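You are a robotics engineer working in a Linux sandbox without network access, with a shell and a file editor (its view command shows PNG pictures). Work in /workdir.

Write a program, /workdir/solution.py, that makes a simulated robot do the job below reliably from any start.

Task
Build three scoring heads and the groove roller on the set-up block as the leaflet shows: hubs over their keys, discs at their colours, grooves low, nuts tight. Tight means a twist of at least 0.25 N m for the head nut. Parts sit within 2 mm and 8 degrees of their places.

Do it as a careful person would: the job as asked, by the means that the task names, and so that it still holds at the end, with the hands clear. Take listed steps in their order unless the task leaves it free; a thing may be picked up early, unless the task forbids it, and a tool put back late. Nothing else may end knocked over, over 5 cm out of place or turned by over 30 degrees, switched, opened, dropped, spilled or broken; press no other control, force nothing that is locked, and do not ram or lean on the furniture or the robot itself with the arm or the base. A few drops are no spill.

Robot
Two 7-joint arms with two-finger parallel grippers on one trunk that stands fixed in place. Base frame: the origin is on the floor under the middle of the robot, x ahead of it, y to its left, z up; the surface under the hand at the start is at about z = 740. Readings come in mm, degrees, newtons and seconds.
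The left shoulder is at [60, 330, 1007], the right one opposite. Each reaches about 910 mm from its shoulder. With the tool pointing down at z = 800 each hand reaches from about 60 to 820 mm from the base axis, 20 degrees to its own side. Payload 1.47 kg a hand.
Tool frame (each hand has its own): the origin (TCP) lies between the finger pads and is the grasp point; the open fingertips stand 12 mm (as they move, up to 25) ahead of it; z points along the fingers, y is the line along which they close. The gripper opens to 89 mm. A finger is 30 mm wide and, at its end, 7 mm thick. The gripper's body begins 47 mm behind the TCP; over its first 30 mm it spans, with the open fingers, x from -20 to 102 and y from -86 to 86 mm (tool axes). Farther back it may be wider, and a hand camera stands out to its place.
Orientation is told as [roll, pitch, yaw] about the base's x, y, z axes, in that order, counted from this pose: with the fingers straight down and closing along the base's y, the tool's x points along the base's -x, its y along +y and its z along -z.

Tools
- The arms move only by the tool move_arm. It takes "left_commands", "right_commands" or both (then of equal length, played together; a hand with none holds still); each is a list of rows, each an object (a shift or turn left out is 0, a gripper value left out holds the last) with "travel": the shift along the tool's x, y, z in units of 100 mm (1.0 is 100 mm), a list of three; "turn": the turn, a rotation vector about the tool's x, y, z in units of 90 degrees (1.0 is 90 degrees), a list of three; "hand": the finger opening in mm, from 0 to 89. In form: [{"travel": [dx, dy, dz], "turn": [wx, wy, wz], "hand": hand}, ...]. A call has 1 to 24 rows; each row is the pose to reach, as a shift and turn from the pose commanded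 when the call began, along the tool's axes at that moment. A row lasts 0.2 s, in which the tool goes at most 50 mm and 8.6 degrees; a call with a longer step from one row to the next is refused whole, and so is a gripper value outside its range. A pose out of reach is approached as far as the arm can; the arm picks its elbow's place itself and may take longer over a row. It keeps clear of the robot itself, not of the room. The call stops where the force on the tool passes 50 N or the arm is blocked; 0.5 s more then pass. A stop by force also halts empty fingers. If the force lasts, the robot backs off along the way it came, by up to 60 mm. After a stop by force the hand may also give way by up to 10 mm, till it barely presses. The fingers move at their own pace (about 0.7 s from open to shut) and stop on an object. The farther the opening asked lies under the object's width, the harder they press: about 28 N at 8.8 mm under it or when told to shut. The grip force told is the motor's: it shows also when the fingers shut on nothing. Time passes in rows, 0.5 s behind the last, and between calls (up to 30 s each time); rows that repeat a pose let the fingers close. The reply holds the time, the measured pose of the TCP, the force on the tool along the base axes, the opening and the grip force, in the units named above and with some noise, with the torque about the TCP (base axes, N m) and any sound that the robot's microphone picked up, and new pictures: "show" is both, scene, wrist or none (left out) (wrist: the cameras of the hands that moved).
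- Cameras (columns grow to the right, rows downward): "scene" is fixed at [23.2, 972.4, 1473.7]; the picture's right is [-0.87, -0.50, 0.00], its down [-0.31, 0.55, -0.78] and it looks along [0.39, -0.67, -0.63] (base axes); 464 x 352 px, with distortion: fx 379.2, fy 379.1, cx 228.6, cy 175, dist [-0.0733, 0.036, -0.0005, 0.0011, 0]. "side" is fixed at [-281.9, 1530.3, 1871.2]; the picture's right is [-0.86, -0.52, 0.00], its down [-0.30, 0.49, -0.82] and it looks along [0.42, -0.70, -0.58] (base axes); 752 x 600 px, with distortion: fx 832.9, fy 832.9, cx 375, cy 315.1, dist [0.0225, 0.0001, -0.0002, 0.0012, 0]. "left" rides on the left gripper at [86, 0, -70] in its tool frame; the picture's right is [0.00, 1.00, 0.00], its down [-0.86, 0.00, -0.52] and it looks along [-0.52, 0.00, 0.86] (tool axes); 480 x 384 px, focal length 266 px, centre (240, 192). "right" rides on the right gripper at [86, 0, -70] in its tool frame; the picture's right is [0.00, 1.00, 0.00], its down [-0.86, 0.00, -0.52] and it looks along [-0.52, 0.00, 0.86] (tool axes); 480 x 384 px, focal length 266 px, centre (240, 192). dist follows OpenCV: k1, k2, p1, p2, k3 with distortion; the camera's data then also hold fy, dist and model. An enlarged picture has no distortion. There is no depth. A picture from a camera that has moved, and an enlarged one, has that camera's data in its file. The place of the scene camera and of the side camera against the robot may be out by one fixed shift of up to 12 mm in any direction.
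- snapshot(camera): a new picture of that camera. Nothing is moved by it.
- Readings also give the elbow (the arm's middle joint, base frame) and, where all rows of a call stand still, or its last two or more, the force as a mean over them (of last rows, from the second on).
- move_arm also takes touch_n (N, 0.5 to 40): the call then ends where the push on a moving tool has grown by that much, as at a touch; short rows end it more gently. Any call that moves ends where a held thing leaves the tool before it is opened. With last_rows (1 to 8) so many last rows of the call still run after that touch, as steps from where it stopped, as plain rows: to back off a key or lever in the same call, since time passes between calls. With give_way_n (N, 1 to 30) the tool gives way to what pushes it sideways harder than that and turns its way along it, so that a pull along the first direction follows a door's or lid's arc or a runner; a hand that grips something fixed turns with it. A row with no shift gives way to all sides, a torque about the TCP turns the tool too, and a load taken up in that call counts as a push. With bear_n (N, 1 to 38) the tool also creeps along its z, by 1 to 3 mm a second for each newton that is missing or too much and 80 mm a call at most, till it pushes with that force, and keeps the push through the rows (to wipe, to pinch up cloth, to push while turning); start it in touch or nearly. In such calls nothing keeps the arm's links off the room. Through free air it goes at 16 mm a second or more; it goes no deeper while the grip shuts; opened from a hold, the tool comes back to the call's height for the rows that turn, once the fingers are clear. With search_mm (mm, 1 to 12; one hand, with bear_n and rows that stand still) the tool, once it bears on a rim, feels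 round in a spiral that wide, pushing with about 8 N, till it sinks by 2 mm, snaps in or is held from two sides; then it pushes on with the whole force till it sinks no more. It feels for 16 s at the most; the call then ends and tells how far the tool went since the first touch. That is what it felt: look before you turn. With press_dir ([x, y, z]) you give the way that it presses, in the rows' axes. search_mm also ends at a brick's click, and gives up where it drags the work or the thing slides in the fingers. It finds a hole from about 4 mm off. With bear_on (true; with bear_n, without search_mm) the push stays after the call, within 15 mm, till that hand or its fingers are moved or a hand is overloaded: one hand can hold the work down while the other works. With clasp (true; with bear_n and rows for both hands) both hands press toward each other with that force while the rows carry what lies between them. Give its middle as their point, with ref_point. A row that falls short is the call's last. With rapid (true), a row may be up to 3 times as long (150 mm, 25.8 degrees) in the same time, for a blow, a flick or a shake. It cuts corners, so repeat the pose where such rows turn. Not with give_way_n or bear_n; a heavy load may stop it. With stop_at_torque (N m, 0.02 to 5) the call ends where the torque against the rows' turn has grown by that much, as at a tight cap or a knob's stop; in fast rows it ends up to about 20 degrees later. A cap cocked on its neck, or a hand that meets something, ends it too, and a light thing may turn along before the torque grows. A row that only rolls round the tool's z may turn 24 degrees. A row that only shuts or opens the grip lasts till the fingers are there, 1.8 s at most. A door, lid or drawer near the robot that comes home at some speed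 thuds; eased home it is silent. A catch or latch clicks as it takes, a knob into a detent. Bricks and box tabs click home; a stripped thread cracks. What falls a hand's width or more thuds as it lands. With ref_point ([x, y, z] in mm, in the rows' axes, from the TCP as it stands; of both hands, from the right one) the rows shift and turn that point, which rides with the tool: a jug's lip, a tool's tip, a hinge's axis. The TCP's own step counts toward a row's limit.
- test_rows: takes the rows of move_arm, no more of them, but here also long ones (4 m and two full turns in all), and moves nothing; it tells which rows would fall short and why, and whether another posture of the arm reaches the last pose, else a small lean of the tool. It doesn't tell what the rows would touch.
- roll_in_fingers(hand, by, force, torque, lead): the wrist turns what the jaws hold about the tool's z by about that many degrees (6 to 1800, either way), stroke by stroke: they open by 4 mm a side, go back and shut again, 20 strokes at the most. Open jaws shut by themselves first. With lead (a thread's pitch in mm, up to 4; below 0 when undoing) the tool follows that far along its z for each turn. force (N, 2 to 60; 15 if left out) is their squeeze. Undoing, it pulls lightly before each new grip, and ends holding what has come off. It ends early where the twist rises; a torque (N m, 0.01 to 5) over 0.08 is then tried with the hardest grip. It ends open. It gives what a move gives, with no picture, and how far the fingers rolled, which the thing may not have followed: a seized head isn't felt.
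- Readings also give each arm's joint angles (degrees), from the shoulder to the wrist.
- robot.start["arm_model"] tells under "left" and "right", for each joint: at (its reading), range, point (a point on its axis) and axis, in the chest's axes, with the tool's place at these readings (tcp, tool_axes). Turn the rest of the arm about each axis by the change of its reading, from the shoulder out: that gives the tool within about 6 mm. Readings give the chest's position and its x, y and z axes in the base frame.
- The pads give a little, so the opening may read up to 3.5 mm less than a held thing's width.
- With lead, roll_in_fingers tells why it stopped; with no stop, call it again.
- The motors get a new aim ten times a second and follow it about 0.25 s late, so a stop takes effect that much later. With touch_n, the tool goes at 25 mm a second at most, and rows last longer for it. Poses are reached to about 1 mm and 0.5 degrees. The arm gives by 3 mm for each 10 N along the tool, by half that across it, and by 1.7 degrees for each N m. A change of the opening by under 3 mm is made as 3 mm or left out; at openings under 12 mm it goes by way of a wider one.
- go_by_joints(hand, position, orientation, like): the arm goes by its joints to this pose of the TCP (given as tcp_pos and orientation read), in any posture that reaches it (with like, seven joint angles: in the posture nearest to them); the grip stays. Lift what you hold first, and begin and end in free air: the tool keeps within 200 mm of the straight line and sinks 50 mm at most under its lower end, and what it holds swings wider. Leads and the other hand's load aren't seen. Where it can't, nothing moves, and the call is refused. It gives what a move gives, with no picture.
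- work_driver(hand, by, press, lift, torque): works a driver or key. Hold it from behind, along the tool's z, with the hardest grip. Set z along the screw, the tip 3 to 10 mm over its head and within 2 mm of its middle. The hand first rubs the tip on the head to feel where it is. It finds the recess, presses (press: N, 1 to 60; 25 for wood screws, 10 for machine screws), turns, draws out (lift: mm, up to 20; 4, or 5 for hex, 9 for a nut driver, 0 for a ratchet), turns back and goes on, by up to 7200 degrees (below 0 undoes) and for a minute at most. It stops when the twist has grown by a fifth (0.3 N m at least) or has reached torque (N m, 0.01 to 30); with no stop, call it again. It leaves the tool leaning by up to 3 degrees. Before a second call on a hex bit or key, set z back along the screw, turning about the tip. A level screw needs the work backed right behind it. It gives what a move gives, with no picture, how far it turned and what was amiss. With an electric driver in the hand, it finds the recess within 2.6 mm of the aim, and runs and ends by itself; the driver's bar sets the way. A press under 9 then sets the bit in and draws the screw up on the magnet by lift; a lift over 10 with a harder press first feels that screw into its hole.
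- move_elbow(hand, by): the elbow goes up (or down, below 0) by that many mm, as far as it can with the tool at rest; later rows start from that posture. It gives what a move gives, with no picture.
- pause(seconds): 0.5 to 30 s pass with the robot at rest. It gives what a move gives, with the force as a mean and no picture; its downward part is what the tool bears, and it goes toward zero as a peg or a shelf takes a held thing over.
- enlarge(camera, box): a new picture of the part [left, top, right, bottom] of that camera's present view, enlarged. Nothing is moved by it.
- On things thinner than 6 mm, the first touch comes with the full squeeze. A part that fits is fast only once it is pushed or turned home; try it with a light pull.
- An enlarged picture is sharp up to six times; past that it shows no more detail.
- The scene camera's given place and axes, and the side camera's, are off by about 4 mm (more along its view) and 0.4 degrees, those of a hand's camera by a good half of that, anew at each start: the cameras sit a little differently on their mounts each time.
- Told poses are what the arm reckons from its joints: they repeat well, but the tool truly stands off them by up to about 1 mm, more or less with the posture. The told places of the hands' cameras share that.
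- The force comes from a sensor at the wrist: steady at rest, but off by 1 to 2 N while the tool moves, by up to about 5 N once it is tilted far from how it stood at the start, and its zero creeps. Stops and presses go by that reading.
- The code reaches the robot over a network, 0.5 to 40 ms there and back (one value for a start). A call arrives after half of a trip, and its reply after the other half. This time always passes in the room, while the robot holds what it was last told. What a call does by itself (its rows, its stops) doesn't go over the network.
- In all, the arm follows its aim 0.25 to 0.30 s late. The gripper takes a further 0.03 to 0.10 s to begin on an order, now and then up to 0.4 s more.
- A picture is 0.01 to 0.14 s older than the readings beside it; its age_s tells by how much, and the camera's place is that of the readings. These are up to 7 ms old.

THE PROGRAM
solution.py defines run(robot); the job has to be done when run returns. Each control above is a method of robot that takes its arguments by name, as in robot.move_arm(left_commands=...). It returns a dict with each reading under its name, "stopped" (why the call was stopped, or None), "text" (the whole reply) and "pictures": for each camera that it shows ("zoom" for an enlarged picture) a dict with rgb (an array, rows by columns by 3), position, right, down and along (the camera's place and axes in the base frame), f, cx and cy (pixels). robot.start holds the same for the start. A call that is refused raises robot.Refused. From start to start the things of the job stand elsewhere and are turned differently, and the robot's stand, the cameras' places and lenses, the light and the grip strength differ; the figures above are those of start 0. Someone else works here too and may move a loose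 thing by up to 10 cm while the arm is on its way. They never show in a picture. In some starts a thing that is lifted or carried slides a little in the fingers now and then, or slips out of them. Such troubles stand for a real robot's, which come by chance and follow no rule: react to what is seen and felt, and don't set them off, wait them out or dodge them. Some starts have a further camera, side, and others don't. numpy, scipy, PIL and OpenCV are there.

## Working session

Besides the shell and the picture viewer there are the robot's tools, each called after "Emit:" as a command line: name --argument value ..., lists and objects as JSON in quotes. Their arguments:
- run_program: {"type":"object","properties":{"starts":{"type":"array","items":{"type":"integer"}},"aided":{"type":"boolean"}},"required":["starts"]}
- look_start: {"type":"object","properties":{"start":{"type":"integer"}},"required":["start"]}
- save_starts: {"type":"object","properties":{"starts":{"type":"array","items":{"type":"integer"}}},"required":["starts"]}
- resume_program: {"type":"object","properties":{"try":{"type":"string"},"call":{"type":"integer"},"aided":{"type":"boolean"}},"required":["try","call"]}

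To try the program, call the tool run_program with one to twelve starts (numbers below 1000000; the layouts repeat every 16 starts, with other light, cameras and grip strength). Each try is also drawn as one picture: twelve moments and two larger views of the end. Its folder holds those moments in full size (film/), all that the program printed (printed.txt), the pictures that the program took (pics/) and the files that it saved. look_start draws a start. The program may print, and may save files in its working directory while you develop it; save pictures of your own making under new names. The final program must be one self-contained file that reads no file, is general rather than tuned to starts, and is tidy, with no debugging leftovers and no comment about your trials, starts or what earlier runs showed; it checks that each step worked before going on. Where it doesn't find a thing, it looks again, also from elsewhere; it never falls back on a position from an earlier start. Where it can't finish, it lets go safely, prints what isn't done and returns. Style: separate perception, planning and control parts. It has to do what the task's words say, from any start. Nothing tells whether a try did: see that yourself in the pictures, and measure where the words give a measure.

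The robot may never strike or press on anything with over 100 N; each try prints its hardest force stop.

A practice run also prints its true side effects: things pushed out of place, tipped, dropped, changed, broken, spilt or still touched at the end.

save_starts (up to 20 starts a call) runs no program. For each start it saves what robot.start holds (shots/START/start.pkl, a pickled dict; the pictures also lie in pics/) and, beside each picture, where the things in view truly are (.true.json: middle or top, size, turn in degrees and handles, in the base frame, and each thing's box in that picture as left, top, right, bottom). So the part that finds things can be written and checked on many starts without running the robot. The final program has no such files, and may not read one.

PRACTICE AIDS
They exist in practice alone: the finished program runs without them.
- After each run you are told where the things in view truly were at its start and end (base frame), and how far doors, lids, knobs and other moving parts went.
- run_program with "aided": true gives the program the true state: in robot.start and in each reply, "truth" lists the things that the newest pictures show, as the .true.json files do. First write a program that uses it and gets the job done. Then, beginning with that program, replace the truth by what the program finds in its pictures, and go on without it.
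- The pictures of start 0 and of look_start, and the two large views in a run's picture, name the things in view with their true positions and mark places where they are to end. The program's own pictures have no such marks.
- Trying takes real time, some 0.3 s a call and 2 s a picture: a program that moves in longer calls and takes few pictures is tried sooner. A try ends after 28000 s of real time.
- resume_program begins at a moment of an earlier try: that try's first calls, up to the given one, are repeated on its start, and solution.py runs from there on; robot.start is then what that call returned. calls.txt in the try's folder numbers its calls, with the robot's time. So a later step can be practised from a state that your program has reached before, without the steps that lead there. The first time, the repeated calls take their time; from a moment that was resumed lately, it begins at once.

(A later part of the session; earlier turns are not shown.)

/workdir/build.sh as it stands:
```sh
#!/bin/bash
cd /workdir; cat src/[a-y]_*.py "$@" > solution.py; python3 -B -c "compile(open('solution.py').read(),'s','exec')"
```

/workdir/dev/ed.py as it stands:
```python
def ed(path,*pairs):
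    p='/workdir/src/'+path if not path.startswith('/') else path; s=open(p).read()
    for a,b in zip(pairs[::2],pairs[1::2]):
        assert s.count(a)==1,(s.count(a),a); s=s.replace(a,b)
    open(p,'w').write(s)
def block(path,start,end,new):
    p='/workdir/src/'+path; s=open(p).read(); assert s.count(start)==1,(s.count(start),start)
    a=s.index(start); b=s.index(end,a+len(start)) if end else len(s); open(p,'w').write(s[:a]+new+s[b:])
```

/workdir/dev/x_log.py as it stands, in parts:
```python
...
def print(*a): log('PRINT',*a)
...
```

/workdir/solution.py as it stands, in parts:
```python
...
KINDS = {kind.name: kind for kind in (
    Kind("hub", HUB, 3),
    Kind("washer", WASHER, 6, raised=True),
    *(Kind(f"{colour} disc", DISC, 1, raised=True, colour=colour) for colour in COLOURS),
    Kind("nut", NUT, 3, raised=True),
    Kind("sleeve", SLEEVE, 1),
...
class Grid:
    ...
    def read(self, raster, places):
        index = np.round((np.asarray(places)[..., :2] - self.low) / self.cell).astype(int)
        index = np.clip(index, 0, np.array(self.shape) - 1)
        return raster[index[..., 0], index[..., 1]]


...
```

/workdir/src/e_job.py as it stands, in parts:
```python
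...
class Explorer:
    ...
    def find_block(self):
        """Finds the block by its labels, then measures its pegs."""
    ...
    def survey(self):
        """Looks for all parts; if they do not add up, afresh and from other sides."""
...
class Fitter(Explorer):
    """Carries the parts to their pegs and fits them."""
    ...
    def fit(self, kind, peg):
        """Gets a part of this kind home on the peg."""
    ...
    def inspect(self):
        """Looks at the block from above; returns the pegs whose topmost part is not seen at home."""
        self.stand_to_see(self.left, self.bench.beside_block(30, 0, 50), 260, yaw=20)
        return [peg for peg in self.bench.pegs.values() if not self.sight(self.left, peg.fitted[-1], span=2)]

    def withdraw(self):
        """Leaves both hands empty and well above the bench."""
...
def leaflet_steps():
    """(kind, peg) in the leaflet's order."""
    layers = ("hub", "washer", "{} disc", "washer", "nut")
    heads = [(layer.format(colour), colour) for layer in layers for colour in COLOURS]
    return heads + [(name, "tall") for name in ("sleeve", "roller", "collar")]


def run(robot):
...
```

```bash
cd /workdir; python3 - <<'E'
exec(open('dev/ed.py').read())
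block('e_job.py','def run(robot):',None,'''def run(robot):
    fitter, steps = Fitter(robot), leaflet_steps()
    try:
        fitter.find_block()
        fitter.survey()
        while steps:
            name, peg = steps[0]
            fitter.fit(KINDS[name], fitter.bench.pegs[peg])
            steps.pop(0)
        for peg in fitter.inspect():
            print(f"Not confirmed: the {peg.fitted[-1].kind.name} on the {peg.name} peg")
    except Exception as problem:    # whatever it is, the hands have to let go and draw back
        undone = ", ".join(f"{name} on the {peg} peg" for name, peg in steps) or "the last look"
        print(f"Stopped: {problem!r}. Not done: {undone}")
    else:
        print("All parts are fitted.")
    fitter.withdraw()
''')
E
./build.sh; python3 - <<'E'
import ast,re,collections
s=open('/workdir/solution.py').read(); t=ast.parse(s)
words=collections.Counter(re.findall(r'\w+',s))
for n in ast.walk(t):
    names=[]
    if isinstance(n,(ast.FunctionDef,ast.ClassDef)): names=[n.name]
    elif isinstance(n,(ast.Import,ast.ImportFrom)): names=[a.asname or a.name for a in n.names]
    elif isinstance(n,ast.Name) and isinstance(n.ctx,ast.Store): names=[n.id]
    elif isinstance(n,ast.Attribute) and isinstance(n.ctx,ast.Store): names=[n.attr]
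    for x in names:
        if words[x]<2: print('unused',x,n.lineno)
    if isinstance(n,ast.FunctionDef):
        loads={m.id for m in ast.walk(n) if isinstance(m,ast.Name) and isinstance(m.ctx,ast.Load)}
        for x in [a.arg for a in n.args.args]+[m.id for m in ast.walk(n) if isinstance(m,ast.Name) and isinstance(m.ctx,ast.Store)]:
            if x not in loads and x not in('self','_'): print('unused local',n.name,x)
L=s.split('\n'); print(len(L))
for i,l in enumerate(L):
    if len(l)>120: print(i+1,len(l),l.strip()[:200])
E
```

```text
1662
298 121 offset = steps[best[1]] + 0.5 * np.clip(0.5 * (before - after) / np.minimum(before - 2 * here + after, -1e-6), -1, 1)
433 128 found += [(score, np.r_[place, top_z]) for score, place in peaks(circle_scores(shape, view, grid, top_z), grid, 14, 30)]
484 125 fits[shape] = fit_shape(shape, view, view.along_sight(place, tops.max() if kind.raised else tops.min()), span=12)
511 124 return frame @ heading(best + np.average(offsets, weights=crest)), darkness[best] - darkness[np.abs(offsets) > 25].max()
535 123 return np.r_[misses(unknowns).ravel() / 0.25, np.array(off_height) / 0.1, unknowns[:6] / np.repeat([2.5, 0.25], 3)]
679 126 overhang = max((other.kind.shape.radius for other in peg.fitted if other.top[2] > part.lowest_z() + 5), default=0)
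794 126 return poses[..., None, :3] + points @ np.swapaxes(tool_axes(poses.reshape(-1, 6)), 1, 2).reshape(*poses.shape[:-1], 3, 3)
914 122 cost = pick[:, None] + stance_costs(arm, bench, heights, shape, release, lift) + np.abs(turns) / 90 + rank / 4
1164 128 pose = np.r_[hand.arm.shoulder[:2] + 360 * heading(outward)[:2], self.bench.z + 220, 0, 0, outward + 45 * hand.arm.sign]
1178 131 hand.move(plan_route(hand.arm, self.bench, hand.pose, goal, points, 15, self.bench.z + SLEEVE.height), opening=opening)
1263 121 key=lambda part: apart(part.top, hand.arm.shoulder) + 150 * (part.kind.shape is not NUT))[:4]:
1297 124 if (behind < -215 or abs(left) > 620 or bench.grid.read(leaflets, place) or len(tried) > 8 or not self.missing()
1338 131 stands = lean_of(fit.axis) < 2 and abs(support + shape.height - fit.top[2]) < 0.022 * np.linalg.norm(fit.top - view.origin)
1381 128 hand = self.left if apart(spot, self.left.arm.shoulder) < apart(spot, self.right.arm.shoulder) + 120 else self.right
1440 121 hand.hold = Hold(part, (part.top - hand.pose[:3]) @ axes * [1, 0, 1], unit(part.axis @ axes * [1, 0, 1]), keyway)
1532 123 hand.reply = self.robot.roll_in_fingers(hand=hand.side, by=bout, force=15, torque=NUT_TORQUE, lead=THREAD_LEAD)
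1543 138 poses = pose_with([0, 0, tip_reach(opening)], np.r_[peg.top[:2], part.bulk()[0][2] + 6], angle_choices(hand.arm, peg.top, [0])[0])
1545 128 pose = poses[np.argmin(hand.arm.strain(poses) + 2 * across_slope + np.abs(yaws - hand.arm.bearing(peg.top) - 25) / 120)]
1610 122 part = min((part for part in bench.parts if part.kind is kind), key=lambda part: apart(part.top, peg.top))
```

```bash
cd /workdir && ls && cat build.sh && wc -l src/*.py solution.py && awk 'length>120{print FILENAME": "FNR": "length}' src/*.py
```

```text
build.sh
dev
pics
runs
shots
solution.py
src
start0
#!/bin/bash
cd /workdir; cat src/[a-y]_*.py "$@" > solution.py; python3 -B -c "compile(open('solution.py').read(),'s','exec')"
   180 src/a_head.py
   381 src/b_perception.py
   472 src/c_planning.py
   110 src/d_control.py
   518 src/e_job.py
  1661 solution.py
  3322 total
src/b_perception.py: 118: 121
src/b_perception.py: 253: 128
src/b_perception.py: 304: 125
src/b_perception.py: 331: 124
src/b_perception.py: 355: 123
src/c_planning.py: 118: 126
src/c_planning.py: 233: 126
src/c_planning.py: 353: 122
src/e_job.py: 21: 128
src/e_job.py: 35: 131
src/e_job.py: 120: 121
src/e_job.py: 154: 124
src/e_job.py: 195: 131
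src/e_job.py: 238: 128
src/e_job.py: 297: 121
src/e_job.py: 389: 123
src/e_job.py: 400: 138
src/e_job.py: 402: 128
src/e_job.py: 467: 122
```

```bash
cd /workdir && cat src/a_head.py && sed -n 1,330p src/b_perception.py
```

```text
"""Builds three scoring heads and the groove roller on the set-up block.

The hand cameras find the block and the parts by their circular edges. The left arm fits
the parts in the leaflet's order; the right arm brings it what lies out of its reach.

Lengths are in mm, angles in degrees, forces in N, all in the robot's base frame.
A pose is [x, y, z, roll, pitch, yaw]; its yaw is not wrapped, as it follows the wrist joint.
"""

import itertools
from dataclasses import dataclass, field

import cv2
import numpy as np
from scipy.ndimage import minimum_filter1d, uniform_filter1d
from scipy.optimize import least_squares
from scipy.sparse.csgraph import dijkstra
from scipy.spatial.transform import Rotation

UP = np.array([0.0, 0.0, 1.0])


class Setback(Exception):
    """A step did not work out; it may be tried again after a fresh look."""


class Impasse(Exception):
    """The job cannot be carried on."""


# ======================================================================================
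# The things of the job and the gripper
# ======================================================================================

@dataclass(frozen=True)
class Shape:
    """A turned part. Heights are counted from its top face, upward."""

    height: float
    radius: float
    edges: tuple            # circles that show in a picture: (radius, height, weight)
    solids: tuple           # tubes that hide what is behind them: (low, high, inner, outer)
    grip_width: float = 0   # its diameter where the fingers hold it
    grip_depth: float = 0   # how far under its top the fingertips go
    fine_edges: tuple = ()  # further circles that show only in a close-up
    matt: bool = False      # so dull that only its silhouette shows
    shoulder: float = 0     # how far over its foot the parts that go on it rest

    @property
    def approach_opening(self):
        return self.grip_width + 12

    @property
    def extent(self):
        """The radius of a close-up that holds all of it."""
        return max(self.radius, self.height / 1.6)

    @property
    def thin(self):
        """So thin that it swings between the pads at the least push."""
        return self.height < 5

    def rims(self, axis):
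        """Points around its tubes' ends, from its top, when its axis points this way."""
        rings = [outer * heading(np.arange(0, 360, 20)) + height * UP
                 for low, high, _, outer in self.solids for height in (low, high)]
        return np.concatenate(rings) @ frame_about(axis).T


PEG = Shape(25, 12.7, ((10.7, 0, 1), (12.7, -2, 1)), ((-25, -2, 0, 12.7), (-2, 0, 0, 10.7)))
HUB = Shape(28, 25.4, ((12.9, -0.5, 1), (15.5, 0, 0.8), (25.45, -18.7, 0.7)),
            ((-28, -18.7, 12.9, 25.4), (-18.7, -18.1, 12.9, 24.8), (-18.1, -3, 12.9, 16.65), (-3, -1.5, 12.9, 16),
             (-1.5, -0.5, 12.9, 15.4), (-0.5, 0, 13.3, 15.4)), 33.3, 15,
            ((24.85, -18.1, 0.7), (25.45, -27.35, 0.6)), shoulder=10)
WASHER = Shape(3.3, 32.15, ((16.8, 0, 1), (32.15, 0, 1), (32.15, -3.3, 1), (16.8, -3.3, 0.5)),
               ((-3.3, 0, 16.8, 32.15),), 64.5, 6.5, matt=True)
DISC = Shape(2.4, 34.5, ((16.85, 0, 1), (34.55, -1.1, 1)), ((-2.4, 0, 16.85, 33),), 69, 5.5)
NUT = Shape(8, 25.4, ((16.9, 0, 1), (25.4, -0.4, 1)), ((-8, 0, 16.9, 24.9),), 50.8, 6.5)
SLEEVE = Shape(66, 19.8, ((12.85, 0, 1), (14.5, 0, 0.5), (15.7, -1.3, 0.7), (19.65, -53.7, 0.6)),
               ((-66, -53.7, 12.9, 19.5), (-53.7, -1.3, 12.9, 15.7), (-1.3, 0, 12.9, 14.5)), 31.4, 28, shoulder=12.7)
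ROLLER = Shape(40, 33.3, ((15.95, -0.85, 1), (28.8, 0, 1), (33, -7, 0.7)),
               ((-40, -36, 16, 29.6), (-36, -8.55, 16, 33.28), (-8.55, -7, 16, 33), (-7, -0.85, 16, 29.6),
                (-0.85, 0, 16.8, 28.8)), 66.6, 28,
               ((16.8, 0, 0.7), (29.6, -0.85, 0.7), (33.3, -8.55, 0.7), (33.3, -25.7, 0.7)))
COLLAR = Shape(12.7, 21, ((16.05, -0.5, 1), (21.05, -0.5, 1), (21.05, -12.2, 0.7), (16.05, -12.2, 0.7)),
               ((-12.7, 0, 16.5, 20.5),), 42, 10.5)


@dataclass(frozen=True)
class Kind:
    name: str
    shape: Shape
    count: int
    raised: bool = False    # laid out on a wooden boss, not on the bare bench
    colour: str = None

    def laid_out_top(self, bench_z):
        return bench_z + BOSS_HEIGHT * self.raised + self.shape.height


COLOURS = ("yellow", "red", "blue")
KINDS = {kind.name: kind for kind in (
    Kind("hub", HUB, 3),
    Kind("washer", WASHER, 6, raised=True),
    *(Kind(f"{colour} disc", DISC, 1, raised=True, colour=colour) for colour in COLOURS),
    Kind("nut", NUT, 3, raised=True),
    Kind("sleeve", SLEEVE, 1),
    Kind("roller", ROLLER, 1),
    Kind("collar", COLLAR, 1),
)}

NOMINAL_BENCH_Z = 740
BOSS_HEIGHT = 17
BOSS_RADIUS = 22
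BLOCK_HEIGHT = 14
PEG_SPACING = 94
LABEL_SPACING = 98
LABEL_TO_PEG = 42
SHORT_PEG, TALL_PEG = 25, 52
TALL_PEG_PLACE = (94, -47)      # behind and left of the middle peg
THREAD_LEAD = 1.5
NUT_TORQUE = 0.35               # N m, with a margin over the 0.25 asked for

FINGERS_DOWN = np.diag([-1.0, 1.0, -1.0])
FULL_OPENING = 89
PAD_HALF_WIDTH = 14.5
CAMERA_PLACE = np.array([86.0, 0.0, -70.0])
CAMERA_AXES = np.array([[0, 1, 0], [-0.856, 0, -0.517], [-0.517, 0, 0.856]])


def tool_axes(pose):
    """The tool's x, y and z as columns, for one pose or many."""
    return Rotation.from_euler("xyz", np.asarray(pose)[..., 3:], degrees=True).as_matrix() @ FINGERS_DOWN


def tip_reach(opening):
    """How far the fingertips stand ahead of the TCP."""
    return np.interp(opening, [15, 32, 42, 51, 65, 69, 75, 89], [25.5, 24.9, 24.1, 22.8, 19.9, 19, 17.3, 12.2])


def finger_corners(opening):
    """The corners of both fingers in the tool frame: [finger, tip or root, corner, xyz]."""
    inner = opening / 2
    tip = [(x, y, tip_reach(opening)) for x in (-PAD_HALF_WIDTH, PAD_HALF_WIDTH) for y in (inner + 1, inner + 8)]
    root = [(x, y, -47) for x in (-PAD_HALF_WIDTH, PAD_HALF_WIDTH) for y in (inner + 2, inner + 26)]
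    return np.array([tip, root]) * np.array([[1, 1, 1], [1, -1, 1]])[:, None, None]


def unit(vector):
    return vector / np.linalg.norm(vector, axis=-1, keepdims=True)


def heading(angle):
    """The level unit vector at this angle from the base's x."""
    angle = np.radians(angle)
    return np.stack([np.cos(angle), np.sin(angle), np.zeros_like(angle)], -1)


def direction_of(vector):
    return np.degrees(np.arctan2(vector[..., 1], vector[..., 0]))


def wrap(angle):
    return (angle + 180) % 360 - 180


def apart(a, b):
    """The level distance between places."""
    return np.linalg.norm(np.asarray(a)[..., :2] - np.asarray(b)[..., :2], axis=-1)


def lean_of(axis):
    return np.degrees(np.arccos(np.clip(axis[2], -1, 1)))


def frame_about(axis):
    """The base's axes, as columns, after the shortest turn that lays z along the given axis."""
    return Rotation.from_rotvec(lean_of(axis) * heading(direction_of(axis) + 90), degrees=True).as_matrix()


# ======================================================================================
# Perception
# ======================================================================================

class Grid:
    """A level raster over the bench: rows run along x, columns along y."""

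    def __init__(self, low, high, cell):
        self.low, self.cell = np.array(low, float), cell
        self.xy = np.stack(np.meshgrid(*(np.arange(a, b, cell) for a, b in zip(low, high)), indexing="ij"), -1)
        self.shape = self.xy.shape[:2]

    def at_height(self, z):
        return np.dstack([self.xy, np.full(self.shape, z)])

    def brush(self, radius):
        size = 2 * int(radius / self.cell) + 1
        return cv2.getStructuringElement(cv2.MORPH_ELLIPSE, (size, size))

    def read(self, raster, places):
        index = np.round((np.asarray(places)[..., :2] - self.low) / self.cell).astype(int)
        index = np.clip(index, 0, np.array(self.shape) - 1)
        return raster[index[..., 0], index[..., 1]]


class View:
    """A picture with its camera, corrected by the camera's mounting error."""

    def __init__(self, picture, mount, fingers=()):
        self.rgb = picture["rgb"]
        self.focal = picture["f"]
        self.centre = np.array([picture["cx"], picture["cy"]]) - 0.5
        told = Rotation.from_matrix(np.stack([picture["right"], picture["down"], picture["along"]], 1))
        self.origin = picture["position"] + told.apply(mount[:3])
        self.axes = (told * Rotation.from_rotvec(mount[3:], degrees=True)).as_matrix()
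        self._smoothed = {}
        self.clear = np.ones(self.rgb.shape[:2], np.uint8)
        self.clear[:3] = self.clear[-3:] = self.clear[:, :3] = self.clear[:, -3:] = 0
        for corners in fingers:
            cv2.fillConvexPoly(self.clear, cv2.convexHull(self.project(corners).astype(np.int32)), 0)

    def project(self, points):
        local = (points - self.origin) @ self.axes
        return self.centre + self.focal * local[..., :2] / np.maximum(local[..., 2:], 1)

    def along_sight(self, point, z):
        """The place at height z that shows where the point does."""
        return self.origin + (point - self.origin) * (z - self.origin[2]) / (point[..., 2:] - self.origin[2])

    def pixel_size(self, point):
        return np.linalg.norm(point - self.origin) / self.focal

    def smoothed(self, sigma):
        """The blurred picture, with its dark tones spread."""
        if sigma not in self._smoothed:
            self._smoothed[sigma] = cv2.GaussianBlur(16 * np.sqrt(self.rgb.astype(np.float32)), (0, 0), sigma)
        return self._smoothed[sigma]

    def sample(self, image, points, interpolation=cv2.INTER_LINEAR):
        """The image's values where a list or raster of points shows."""
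        pixels = self.project(points).astype(np.float32)
        if pixels.ndim == 2:
            return cv2.remap(image, pixels[None], None, interpolation)[0]
        return cv2.remap(image, pixels, None, interpolation)

    def colours(self, points):
        return self.sample(self.rgb, points).astype(np.float32)

    def sees(self, points):
        return self.sample(self.clear, points, cv2.INTER_NEAREST) > 0


@dataclass
class Fit:
    """A shape laid over a picture: its top's middle, its axis, and the share of its edges found."""

    top: np.ndarray
    axis: np.ndarray
    quality: float


def hidden(shape, points, eye):
    """Which points the shape itself hides from the eye, both given in the shape's frame."""
    steps = np.r_[-1 if shape.matt else 0.25, 0.5, 1, np.arange(1.5, 90, 1.5)]
    rays = points[:, None] + unit(eye - points)[:, None] * steps[:, None]
    radius, height = np.hypot(rays[..., 0], rays[..., 1]), rays[..., 2]
    inside = [(height > low) & (height < high) & (radius > inner + 0.05) & (radius < outer - 0.05)
              for low, high, inner, outer in shape.solids]
    return np.any(inside, axis=(0, 2))


def outline(shape, view, top, axis, count=90):
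    """Points on the shape's visible edges (from its top), their tangents and their weights."""
    frame = frame_about(axis)
    angles = np.linspace(0, 360, count, endpoint=False)
    edges = shape.edges + shape.fine_edges
    points = np.concatenate([radius * heading(angles) + height * UP for radius, height, _ in edges])
    tangents = np.tile(heading(angles + 90), (len(edges), 1))
    weights = np.repeat([weight for _, _, weight in edges], count)
    shown = ~hidden(shape, points, (view.origin - top) @ frame) & view.sees(top + points @ frame.T)
    return points[shown] @ frame.T, tangents[shown] @ frame.T, weights[shown]


def nearest_edges(view, points, tangents, reach):
    """Looks across each outline point for an edge: its pixel, its normal and its strength."""
    pixels = view.project(points)
    along = unit(view.project(points + 0.1 * tangents) - pixels)
    normals = along[:, ::-1] * [1, -1]
    steps = np.arange(-reach - 1.5, reach + 1.6, 0.5)
    lines = [(pixels + shift * along)[:, None] + normals[:, None] * steps[:, None] for shift in (-3, -1, 1, 3)]
    profile = np.mean([cv2.remap(view.smoothed(1.2), line.astype(np.float32), None, cv2.INTER_LINEAR,
                                 borderMode=cv2.BORDER_REPLICATE) for line in lines], axis=0)
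    slope = np.linalg.norm(profile[:, 4:] - profile[:, :-4], axis=2) / 2
    before, here, after, steps = slope[:, :-2], slope[:, 1:-1], slope[:, 2:], steps[3:-3]
    merit = ((here >= after) & (here > before)) * here / (here + 4) * np.exp(-0.5 * (steps / reach) ** 2)
    best = np.arange(len(points)), merit.argmax(1)
    before, here, after = before[best], here[best], after[best]
    offset = steps[best[1]] + 0.5 * np.clip(0.5 * (before - after) / np.minimum(before - 2 * here + after, -1e-6), -1, 1)
    return pixels + normals * offset[:, None], normals, (merit[best] > 0) * here ** 2 / (here ** 2 + 4)


def slide_onto_edges(shape, view, top, axis, span):
    """Shifts the shape across its axis, by up to span, to where its outline meets most edges."""
    points, tangents, weights = outline(shape, view, top, axis, 48)
    if len(points) < 10:
        return top
    along = unit(view.project(top + points + 0.1 * tangents) - view.project(top + points))[..., None]
    while span > 0.7:
        step = span / 8
        sigma = round(max(1.2, 0.7 * step / view.pixel_size(top)), 1)
        offsets = np.linspace(-span, span, 17)
        shifts = np.stack(np.meshgrid(offsets, offsets), -1).reshape(-1, 2) @ frame_about(axis).T[:2]
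        du, dv = (view.sample(cv2.Sobel(view.smoothed(sigma), cv2.CV_32F, *order) * sigma / 8,
                              top + points + shifts[:, None]) for order in ((1, 0), (0, 1)))
        across = np.linalg.norm(du * along[:, 1] - dv * along[:, 0], axis=2)
        lengthwise = np.linalg.norm(du * along[:, 0] + dv * along[:, 1], axis=2)
        edge = np.maximum(across - lengthwise, 0)
        top = top + shifts[((edge / (edge + 5)) @ weights).argmax()]
        span = 1.5 * step
    return top


def fit_shape(shape, view, top, axis=UP, span=6, freedom=3):
    """Fits a shape near the given place. Freedom 2 shifts it across its axis, 3 also along it, 5 also tilts it."""
    top = slide_onto_edges(shape, view, np.array(top, float), axis, span)
    pixel = view.pixel_size(top)
    for reach in (1.2, 0.9, 0.6, 0.4, 0.4, 0.4):
        reach = max(reach, 2 * pixel)
        points, tangents, weights = outline(shape, view, top, axis)
        if len(points) < 30:
            return Fit(top, axis, 0.0)
        found, normals, strength = nearest_edges(view, top + points, tangents, reach / pixel)
        frame = frame_about(axis).T
        motions = [*frame, np.cross(frame[0], points) / 25, np.cross(frame[1], points) / 25][:freedom]
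        start, *moved = (((view.project(top + points + 0.01 * motion) - found) * normals).sum(1) * pixel
                         for motion in [0, *motions])
        jacobian = (np.array(moved) - start).T / 0.01
        change = np.zeros(5)
        for _ in range(8):
            miss = start + jacobian @ change[:freedom]
            trusted = jacobian.T * weights * strength / (1 + (4 * miss / reach) ** 2)
            change[:freedom] = np.linalg.solve(trusted @ jacobian + 1e-3 * np.eye(freedom), -trusted @ start)
        top = top + change[:3] @ frame
        axis = Rotation.from_rotvec(change[3:] @ frame[:2] / 25).apply(axis)
    return Fit(top, axis, float(np.average(strength * (np.abs(miss) < max(0.2, pixel)), weights=weights)))


def fit_leaning(shape, view, top, axis, span):
    """Fits a shape with the given axis, or with another if the picture speaks clearly for that."""
    as_expected = fit_shape(shape, view, top, axis, span)
    free = fit_shape(shape, view, as_expected.top, axis, span=0, freedom=5)
    margin = -0.05 if shape is SLEEVE else 0.06
    return free if free.quality > as_expected.quality + margin else as_expected


def fit_held(shape, view, top, axis, hinge):
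    """Fits a shape that may have slid between the pads, or swung about the line along which they close."""
    as_expected = fit_leaning(shape, view, top, axis, 3)
    pivot = top - axis * min(shape.grip_depth, shape.height) / 2
    turns = Rotation.from_rotvec(np.outer(np.arange(-30, 31, 6), hinge), degrees=True)
    fits = [fit_shape(shape, view, pivot + turn.apply(top - pivot) + rise * axis, turn.apply(axis), 10, freedom=5)
            for turn in turns for rise in (-6, 0, 6)]
    plausible = [fit for fit in fits if abs((fit.top - top) @ hinge) < 3 and abs((fit.axis - axis) @ hinge) < 0.1
                 and fit.axis @ unit(view.origin - fit.top) > 0.25]
    best = max(plausible, key=lambda fit: fit.quality, default=as_expected)
    return best if best.quality > as_expected.quality + 0.06 else as_expected


def colourfulness(rgb):
    """How yellow, red and blue the colours are, each from 0 to 1."""
    red, green, blue = np.moveaxis(rgb, -1, 0)
    leads = {"yellow": np.minimum(red, 1.15 * green) - blue - 2 * np.abs(red - 1.15 * green),
             "red": red - np.maximum(green, blue) - 2 * np.maximum(green - blue, 0),
             "blue": blue - np.maximum(red, green) + 0.5 * np.minimum(green - red, blue - green)}
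    return {name: np.clip(lead / (rgb.max(-1) + 20), 0, 1) for name, lead in leads.items()}


def peaks(score, grid, count, spacing):
    """The highest local maxima of a raster, as (value, place)."""
    size = int(spacing / grid.cell) | 1
    tops = (score >= cv2.dilate(score, np.ones((size, size), np.uint8))) & (score > 0)
    values, places = score[tops], grid.xy[tops]
    return [(values[i], places[i]) for i in np.argsort(-values)[:count]]


def find_labels(view):
    """Finds the row of three coloured labels on the block: (score, {colour: place}), best first."""
    grid = Grid((250, -600), (1000, 800), 2)
    plane = grid.at_height(NOMINAL_BENCH_Z + BLOCK_HEIGHT)
    bars = {}
    for name, amount in colourfulness(view.colours(plane)).items():
        mean = cv2.blur(amount, (25, 5))
        beside = np.max([np.roll(mean, shift, 0) for shift in (-9, 9, -18, -27)], axis=0)
        bars[name] = peaks(mean - 2 * beside, grid, 6, 50)
    rows = []
    for trio in itertools.product(*bars.values()):
        places = np.array(sorted((place for _, place in trio), key=lambda place: place[1]))
        steps = np.diff(places, axis=0)
        if np.abs(np.linalg.norm(steps, axis=1) - LABEL_SPACING).max() < 14 and abs(steps[0, 0] - steps[1, 0]) < 10:
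            rows.append((min(value for value, _ in trio), {name: place for name, (_, place) in zip(bars, trio)}))
    return sorted(rows, key=lambda row: -row[0])


def edge_directions(view, plane):
    """The picture's edges laid on a plane: their doubled angle as a complex number, zero where there is none."""
    image = cv2.GaussianBlur(view.sample(view.smoothed(0.6), plane), (0, 0), 0.7)
    dx, dy = (cv2.Sobel(image, cv2.CV_32F, *order) / 8 for order in ((0, 1), (1, 0)))
    return ((dx + 1j * dy) ** 2).sum(2) * view.sees(plane) / ((dx * dx + dy * dy).sum(2) + 30)


def match_outline(edges, offsets, tangents, weights):
    """For each cell, how well the edges follow an outline laid around it; offsets are in cells."""
    half = int(np.abs(offsets).max()) + 4
    stamp = np.zeros((2 * half + 1, 2 * half + 1), complex)
    np.add.at(stamp, tuple(np.round(offsets[:, :2] + half).astype(int).T),
              -weights * np.exp(2j * np.radians(direction_of(tangents))) / weights.sum())
    return sum(cv2.filter2D(np.float32(part(edges)), -1, cv2.GaussianBlur(np.float32(part(stamp)), (0, 0), 0.9),
                            borderType=cv2.BORDER_CONSTANT) for part in (np.real, np.imag))


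def circle_scores(shape, view, grid, top_z):
    """For each cell, how well the picture's edges match the upright shape standing there."""
    circle = heading(np.arange(0, 360, 2))
    scores = [match_outline(edge_directions(view, grid.at_height(top_z + height)), circle * radius / grid.cell,
                            np.cross(UP, circle), np.ones(len(circle))) for radius, height, _ in shape.edges]
    return np.average(scores, axis=0, weights=[weight for _, _, weight in shape.edges]).astype(np.float32)


def likely_places(view, grid, bench_z, kinds):
    """Where a wide picture may show upright parts of these kinds: their tops, likeliest first."""
    found = []
    for shape, top_z in {(kind.shape, kind.laid_out_top(bench_z)) for kind in kinds}:
        found += [(score, np.r_[place, top_z]) for score, place in peaks(circle_scores(shape, view, grid, top_z), grid, 14, 30)]
    return [top for score, top in sorted(found, key=lambda item: -item[0]) if score > 0.36]


def axis_choices(greatest_lean, step=8):
    """Directions spread evenly around the upright."""
    return [np.cos(np.radians(lean)) * UP + np.sin(np.radians(lean)) * heading(azimuth)
            for lean in range(0, greatest_lean + 1, step)
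            for azimuth in np.linspace(0, 360, int(360 * np.sin(np.radians(lean)) / step) + 1, endpoint=False)]


def likely_poses(shape, view, place, span, floors):
    """Ways in which a shape may lie around a place, resting at one of the floors' heights; likeliest first."""
    grid = Grid(place[:2] - span - 50, place[:2] + span + 50, 1.2)
    edges = edge_directions(view, grid.at_height(place[2]))
    allowed = apart(grid.xy, place) < span
    guesses = []
    for axis, floor in itertools.product(axis_choices(48 if shape.thin else 120), floors):
        top = view.along_sight(place, floor - shape.rims(axis)[:, 2].min())
        points, tangents, weights = outline(shape, view, top, axis, 72)
        if axis @ unit(view.origin - top) < 0.3 or len(points) < 50:
            continue
        here, ahead = (view.along_sight(top + points + shift, place[2]) for shift in (0, tangents))
        score = match_outline(edges, (here - place) / grid.cell, ahead - here, weights) * allowed
        guesses += [Fit(view.along_sight(np.r_[spot, place[2]], top[2]), axis, value * (1 - lean_of(axis) / 600))
                    for value, spot in peaks(score, grid, 6, 20)]
    return sorted(guesses, key=lambda guess: -guess.quality)


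def face_colour(view, top, axis):
    """The colour of the disc whose middle this is, as far as its face is in sight, or None if it has none."""
    face = top + 26 * heading(np.arange(0, 360, 10)) @ frame_about(axis).T
    seen = view.sees(face)
    if not seen.any():
        return None
    amounts = {name: np.percentile(amount, 30) for name, amount in colourfulness(view.colours(face[seen])).items()}
    name = max(amounts, key=amounts.get)
    return name if amounts[name] > 0.12 else None


def shows(kind, view, fit, least_quality):
    """Whether a fit has found a part of this kind."""
    return fit.quality > least_quality and (not kind.shape.thin or face_colour(view, fit.top, fit.axis) == kind.colour)


def identify(view, place, supports):
    """Which upright part an enlarged picture shows near a place: (kind, fit), or None."""
    fits, found = {}, []
    for kind in KINDS.values():
        shape, tops = kind.shape, np.array(supports) + kind.shape.height
        if shape not in fits:
            fits[shape] = fit_shape(shape, view, view.along_sight(place, tops.max() if kind.raised else tops.min()), span=12)
        fit = fits[shape]
        in_sight = view.sees(fit.top + shape.radius * heading(np.arange(0, 360, 10))).mean()
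        if shows(kind, view, fit, 0.52) and in_sight > 0.5 and np.abs(tops - fit.top[2]).min() < 9:
            found.append((kind, fit))
    return max(found, key=lambda finding: finding[1].quality, default=None)


def keyway_direction(view, fit):
    """The way a hub's keyway points, from the notch in its rim and the black mark on its flange.

    Returns the direction as a vector, and how clearly it beats any other.
    """
    frame = frame_about(fit.axis)
    directions = heading(np.arange(360))
    darkness = np.zeros(360)
    for radii, height, half_width, weight in (((13.5, 14.1, 14.7), 0, 15, 1), ((20, 22, 24), -18, 5, 1.5)):
        points = np.concatenate([radius * directions + height * UP for radius in radii])
        shown = ~hidden(HUB, points, (view.origin - fit.top) @ frame) & view.sees(fit.top + points @ frame.T)
        brightness = np.log(view.colours(fit.top + points @ frame.T).sum(1) + 30).reshape(len(radii), 360)
        shown = minimum_filter1d(shown.reshape(len(radii), 360), 2 * half_width + 11, mode="wrap")
        inside = uniform_filter1d(brightness, 2 * half_width + 1, mode="wrap")
        beside = [np.roll(uniform_filter1d(brightness, 5, mode="wrap"), side * (half_width + 3), 1) for side in (-1, 1)]
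        darkness += weight * ((np.minimum(*beside) - inside) * shown).mean(0)
    best = darkness.argmax()
    offsets = wrap(np.arange(360) - best)
    crest = np.maximum(darkness - 0.6 * darkness[best], 1e-9) * (np.abs(offsets) < 12)
```

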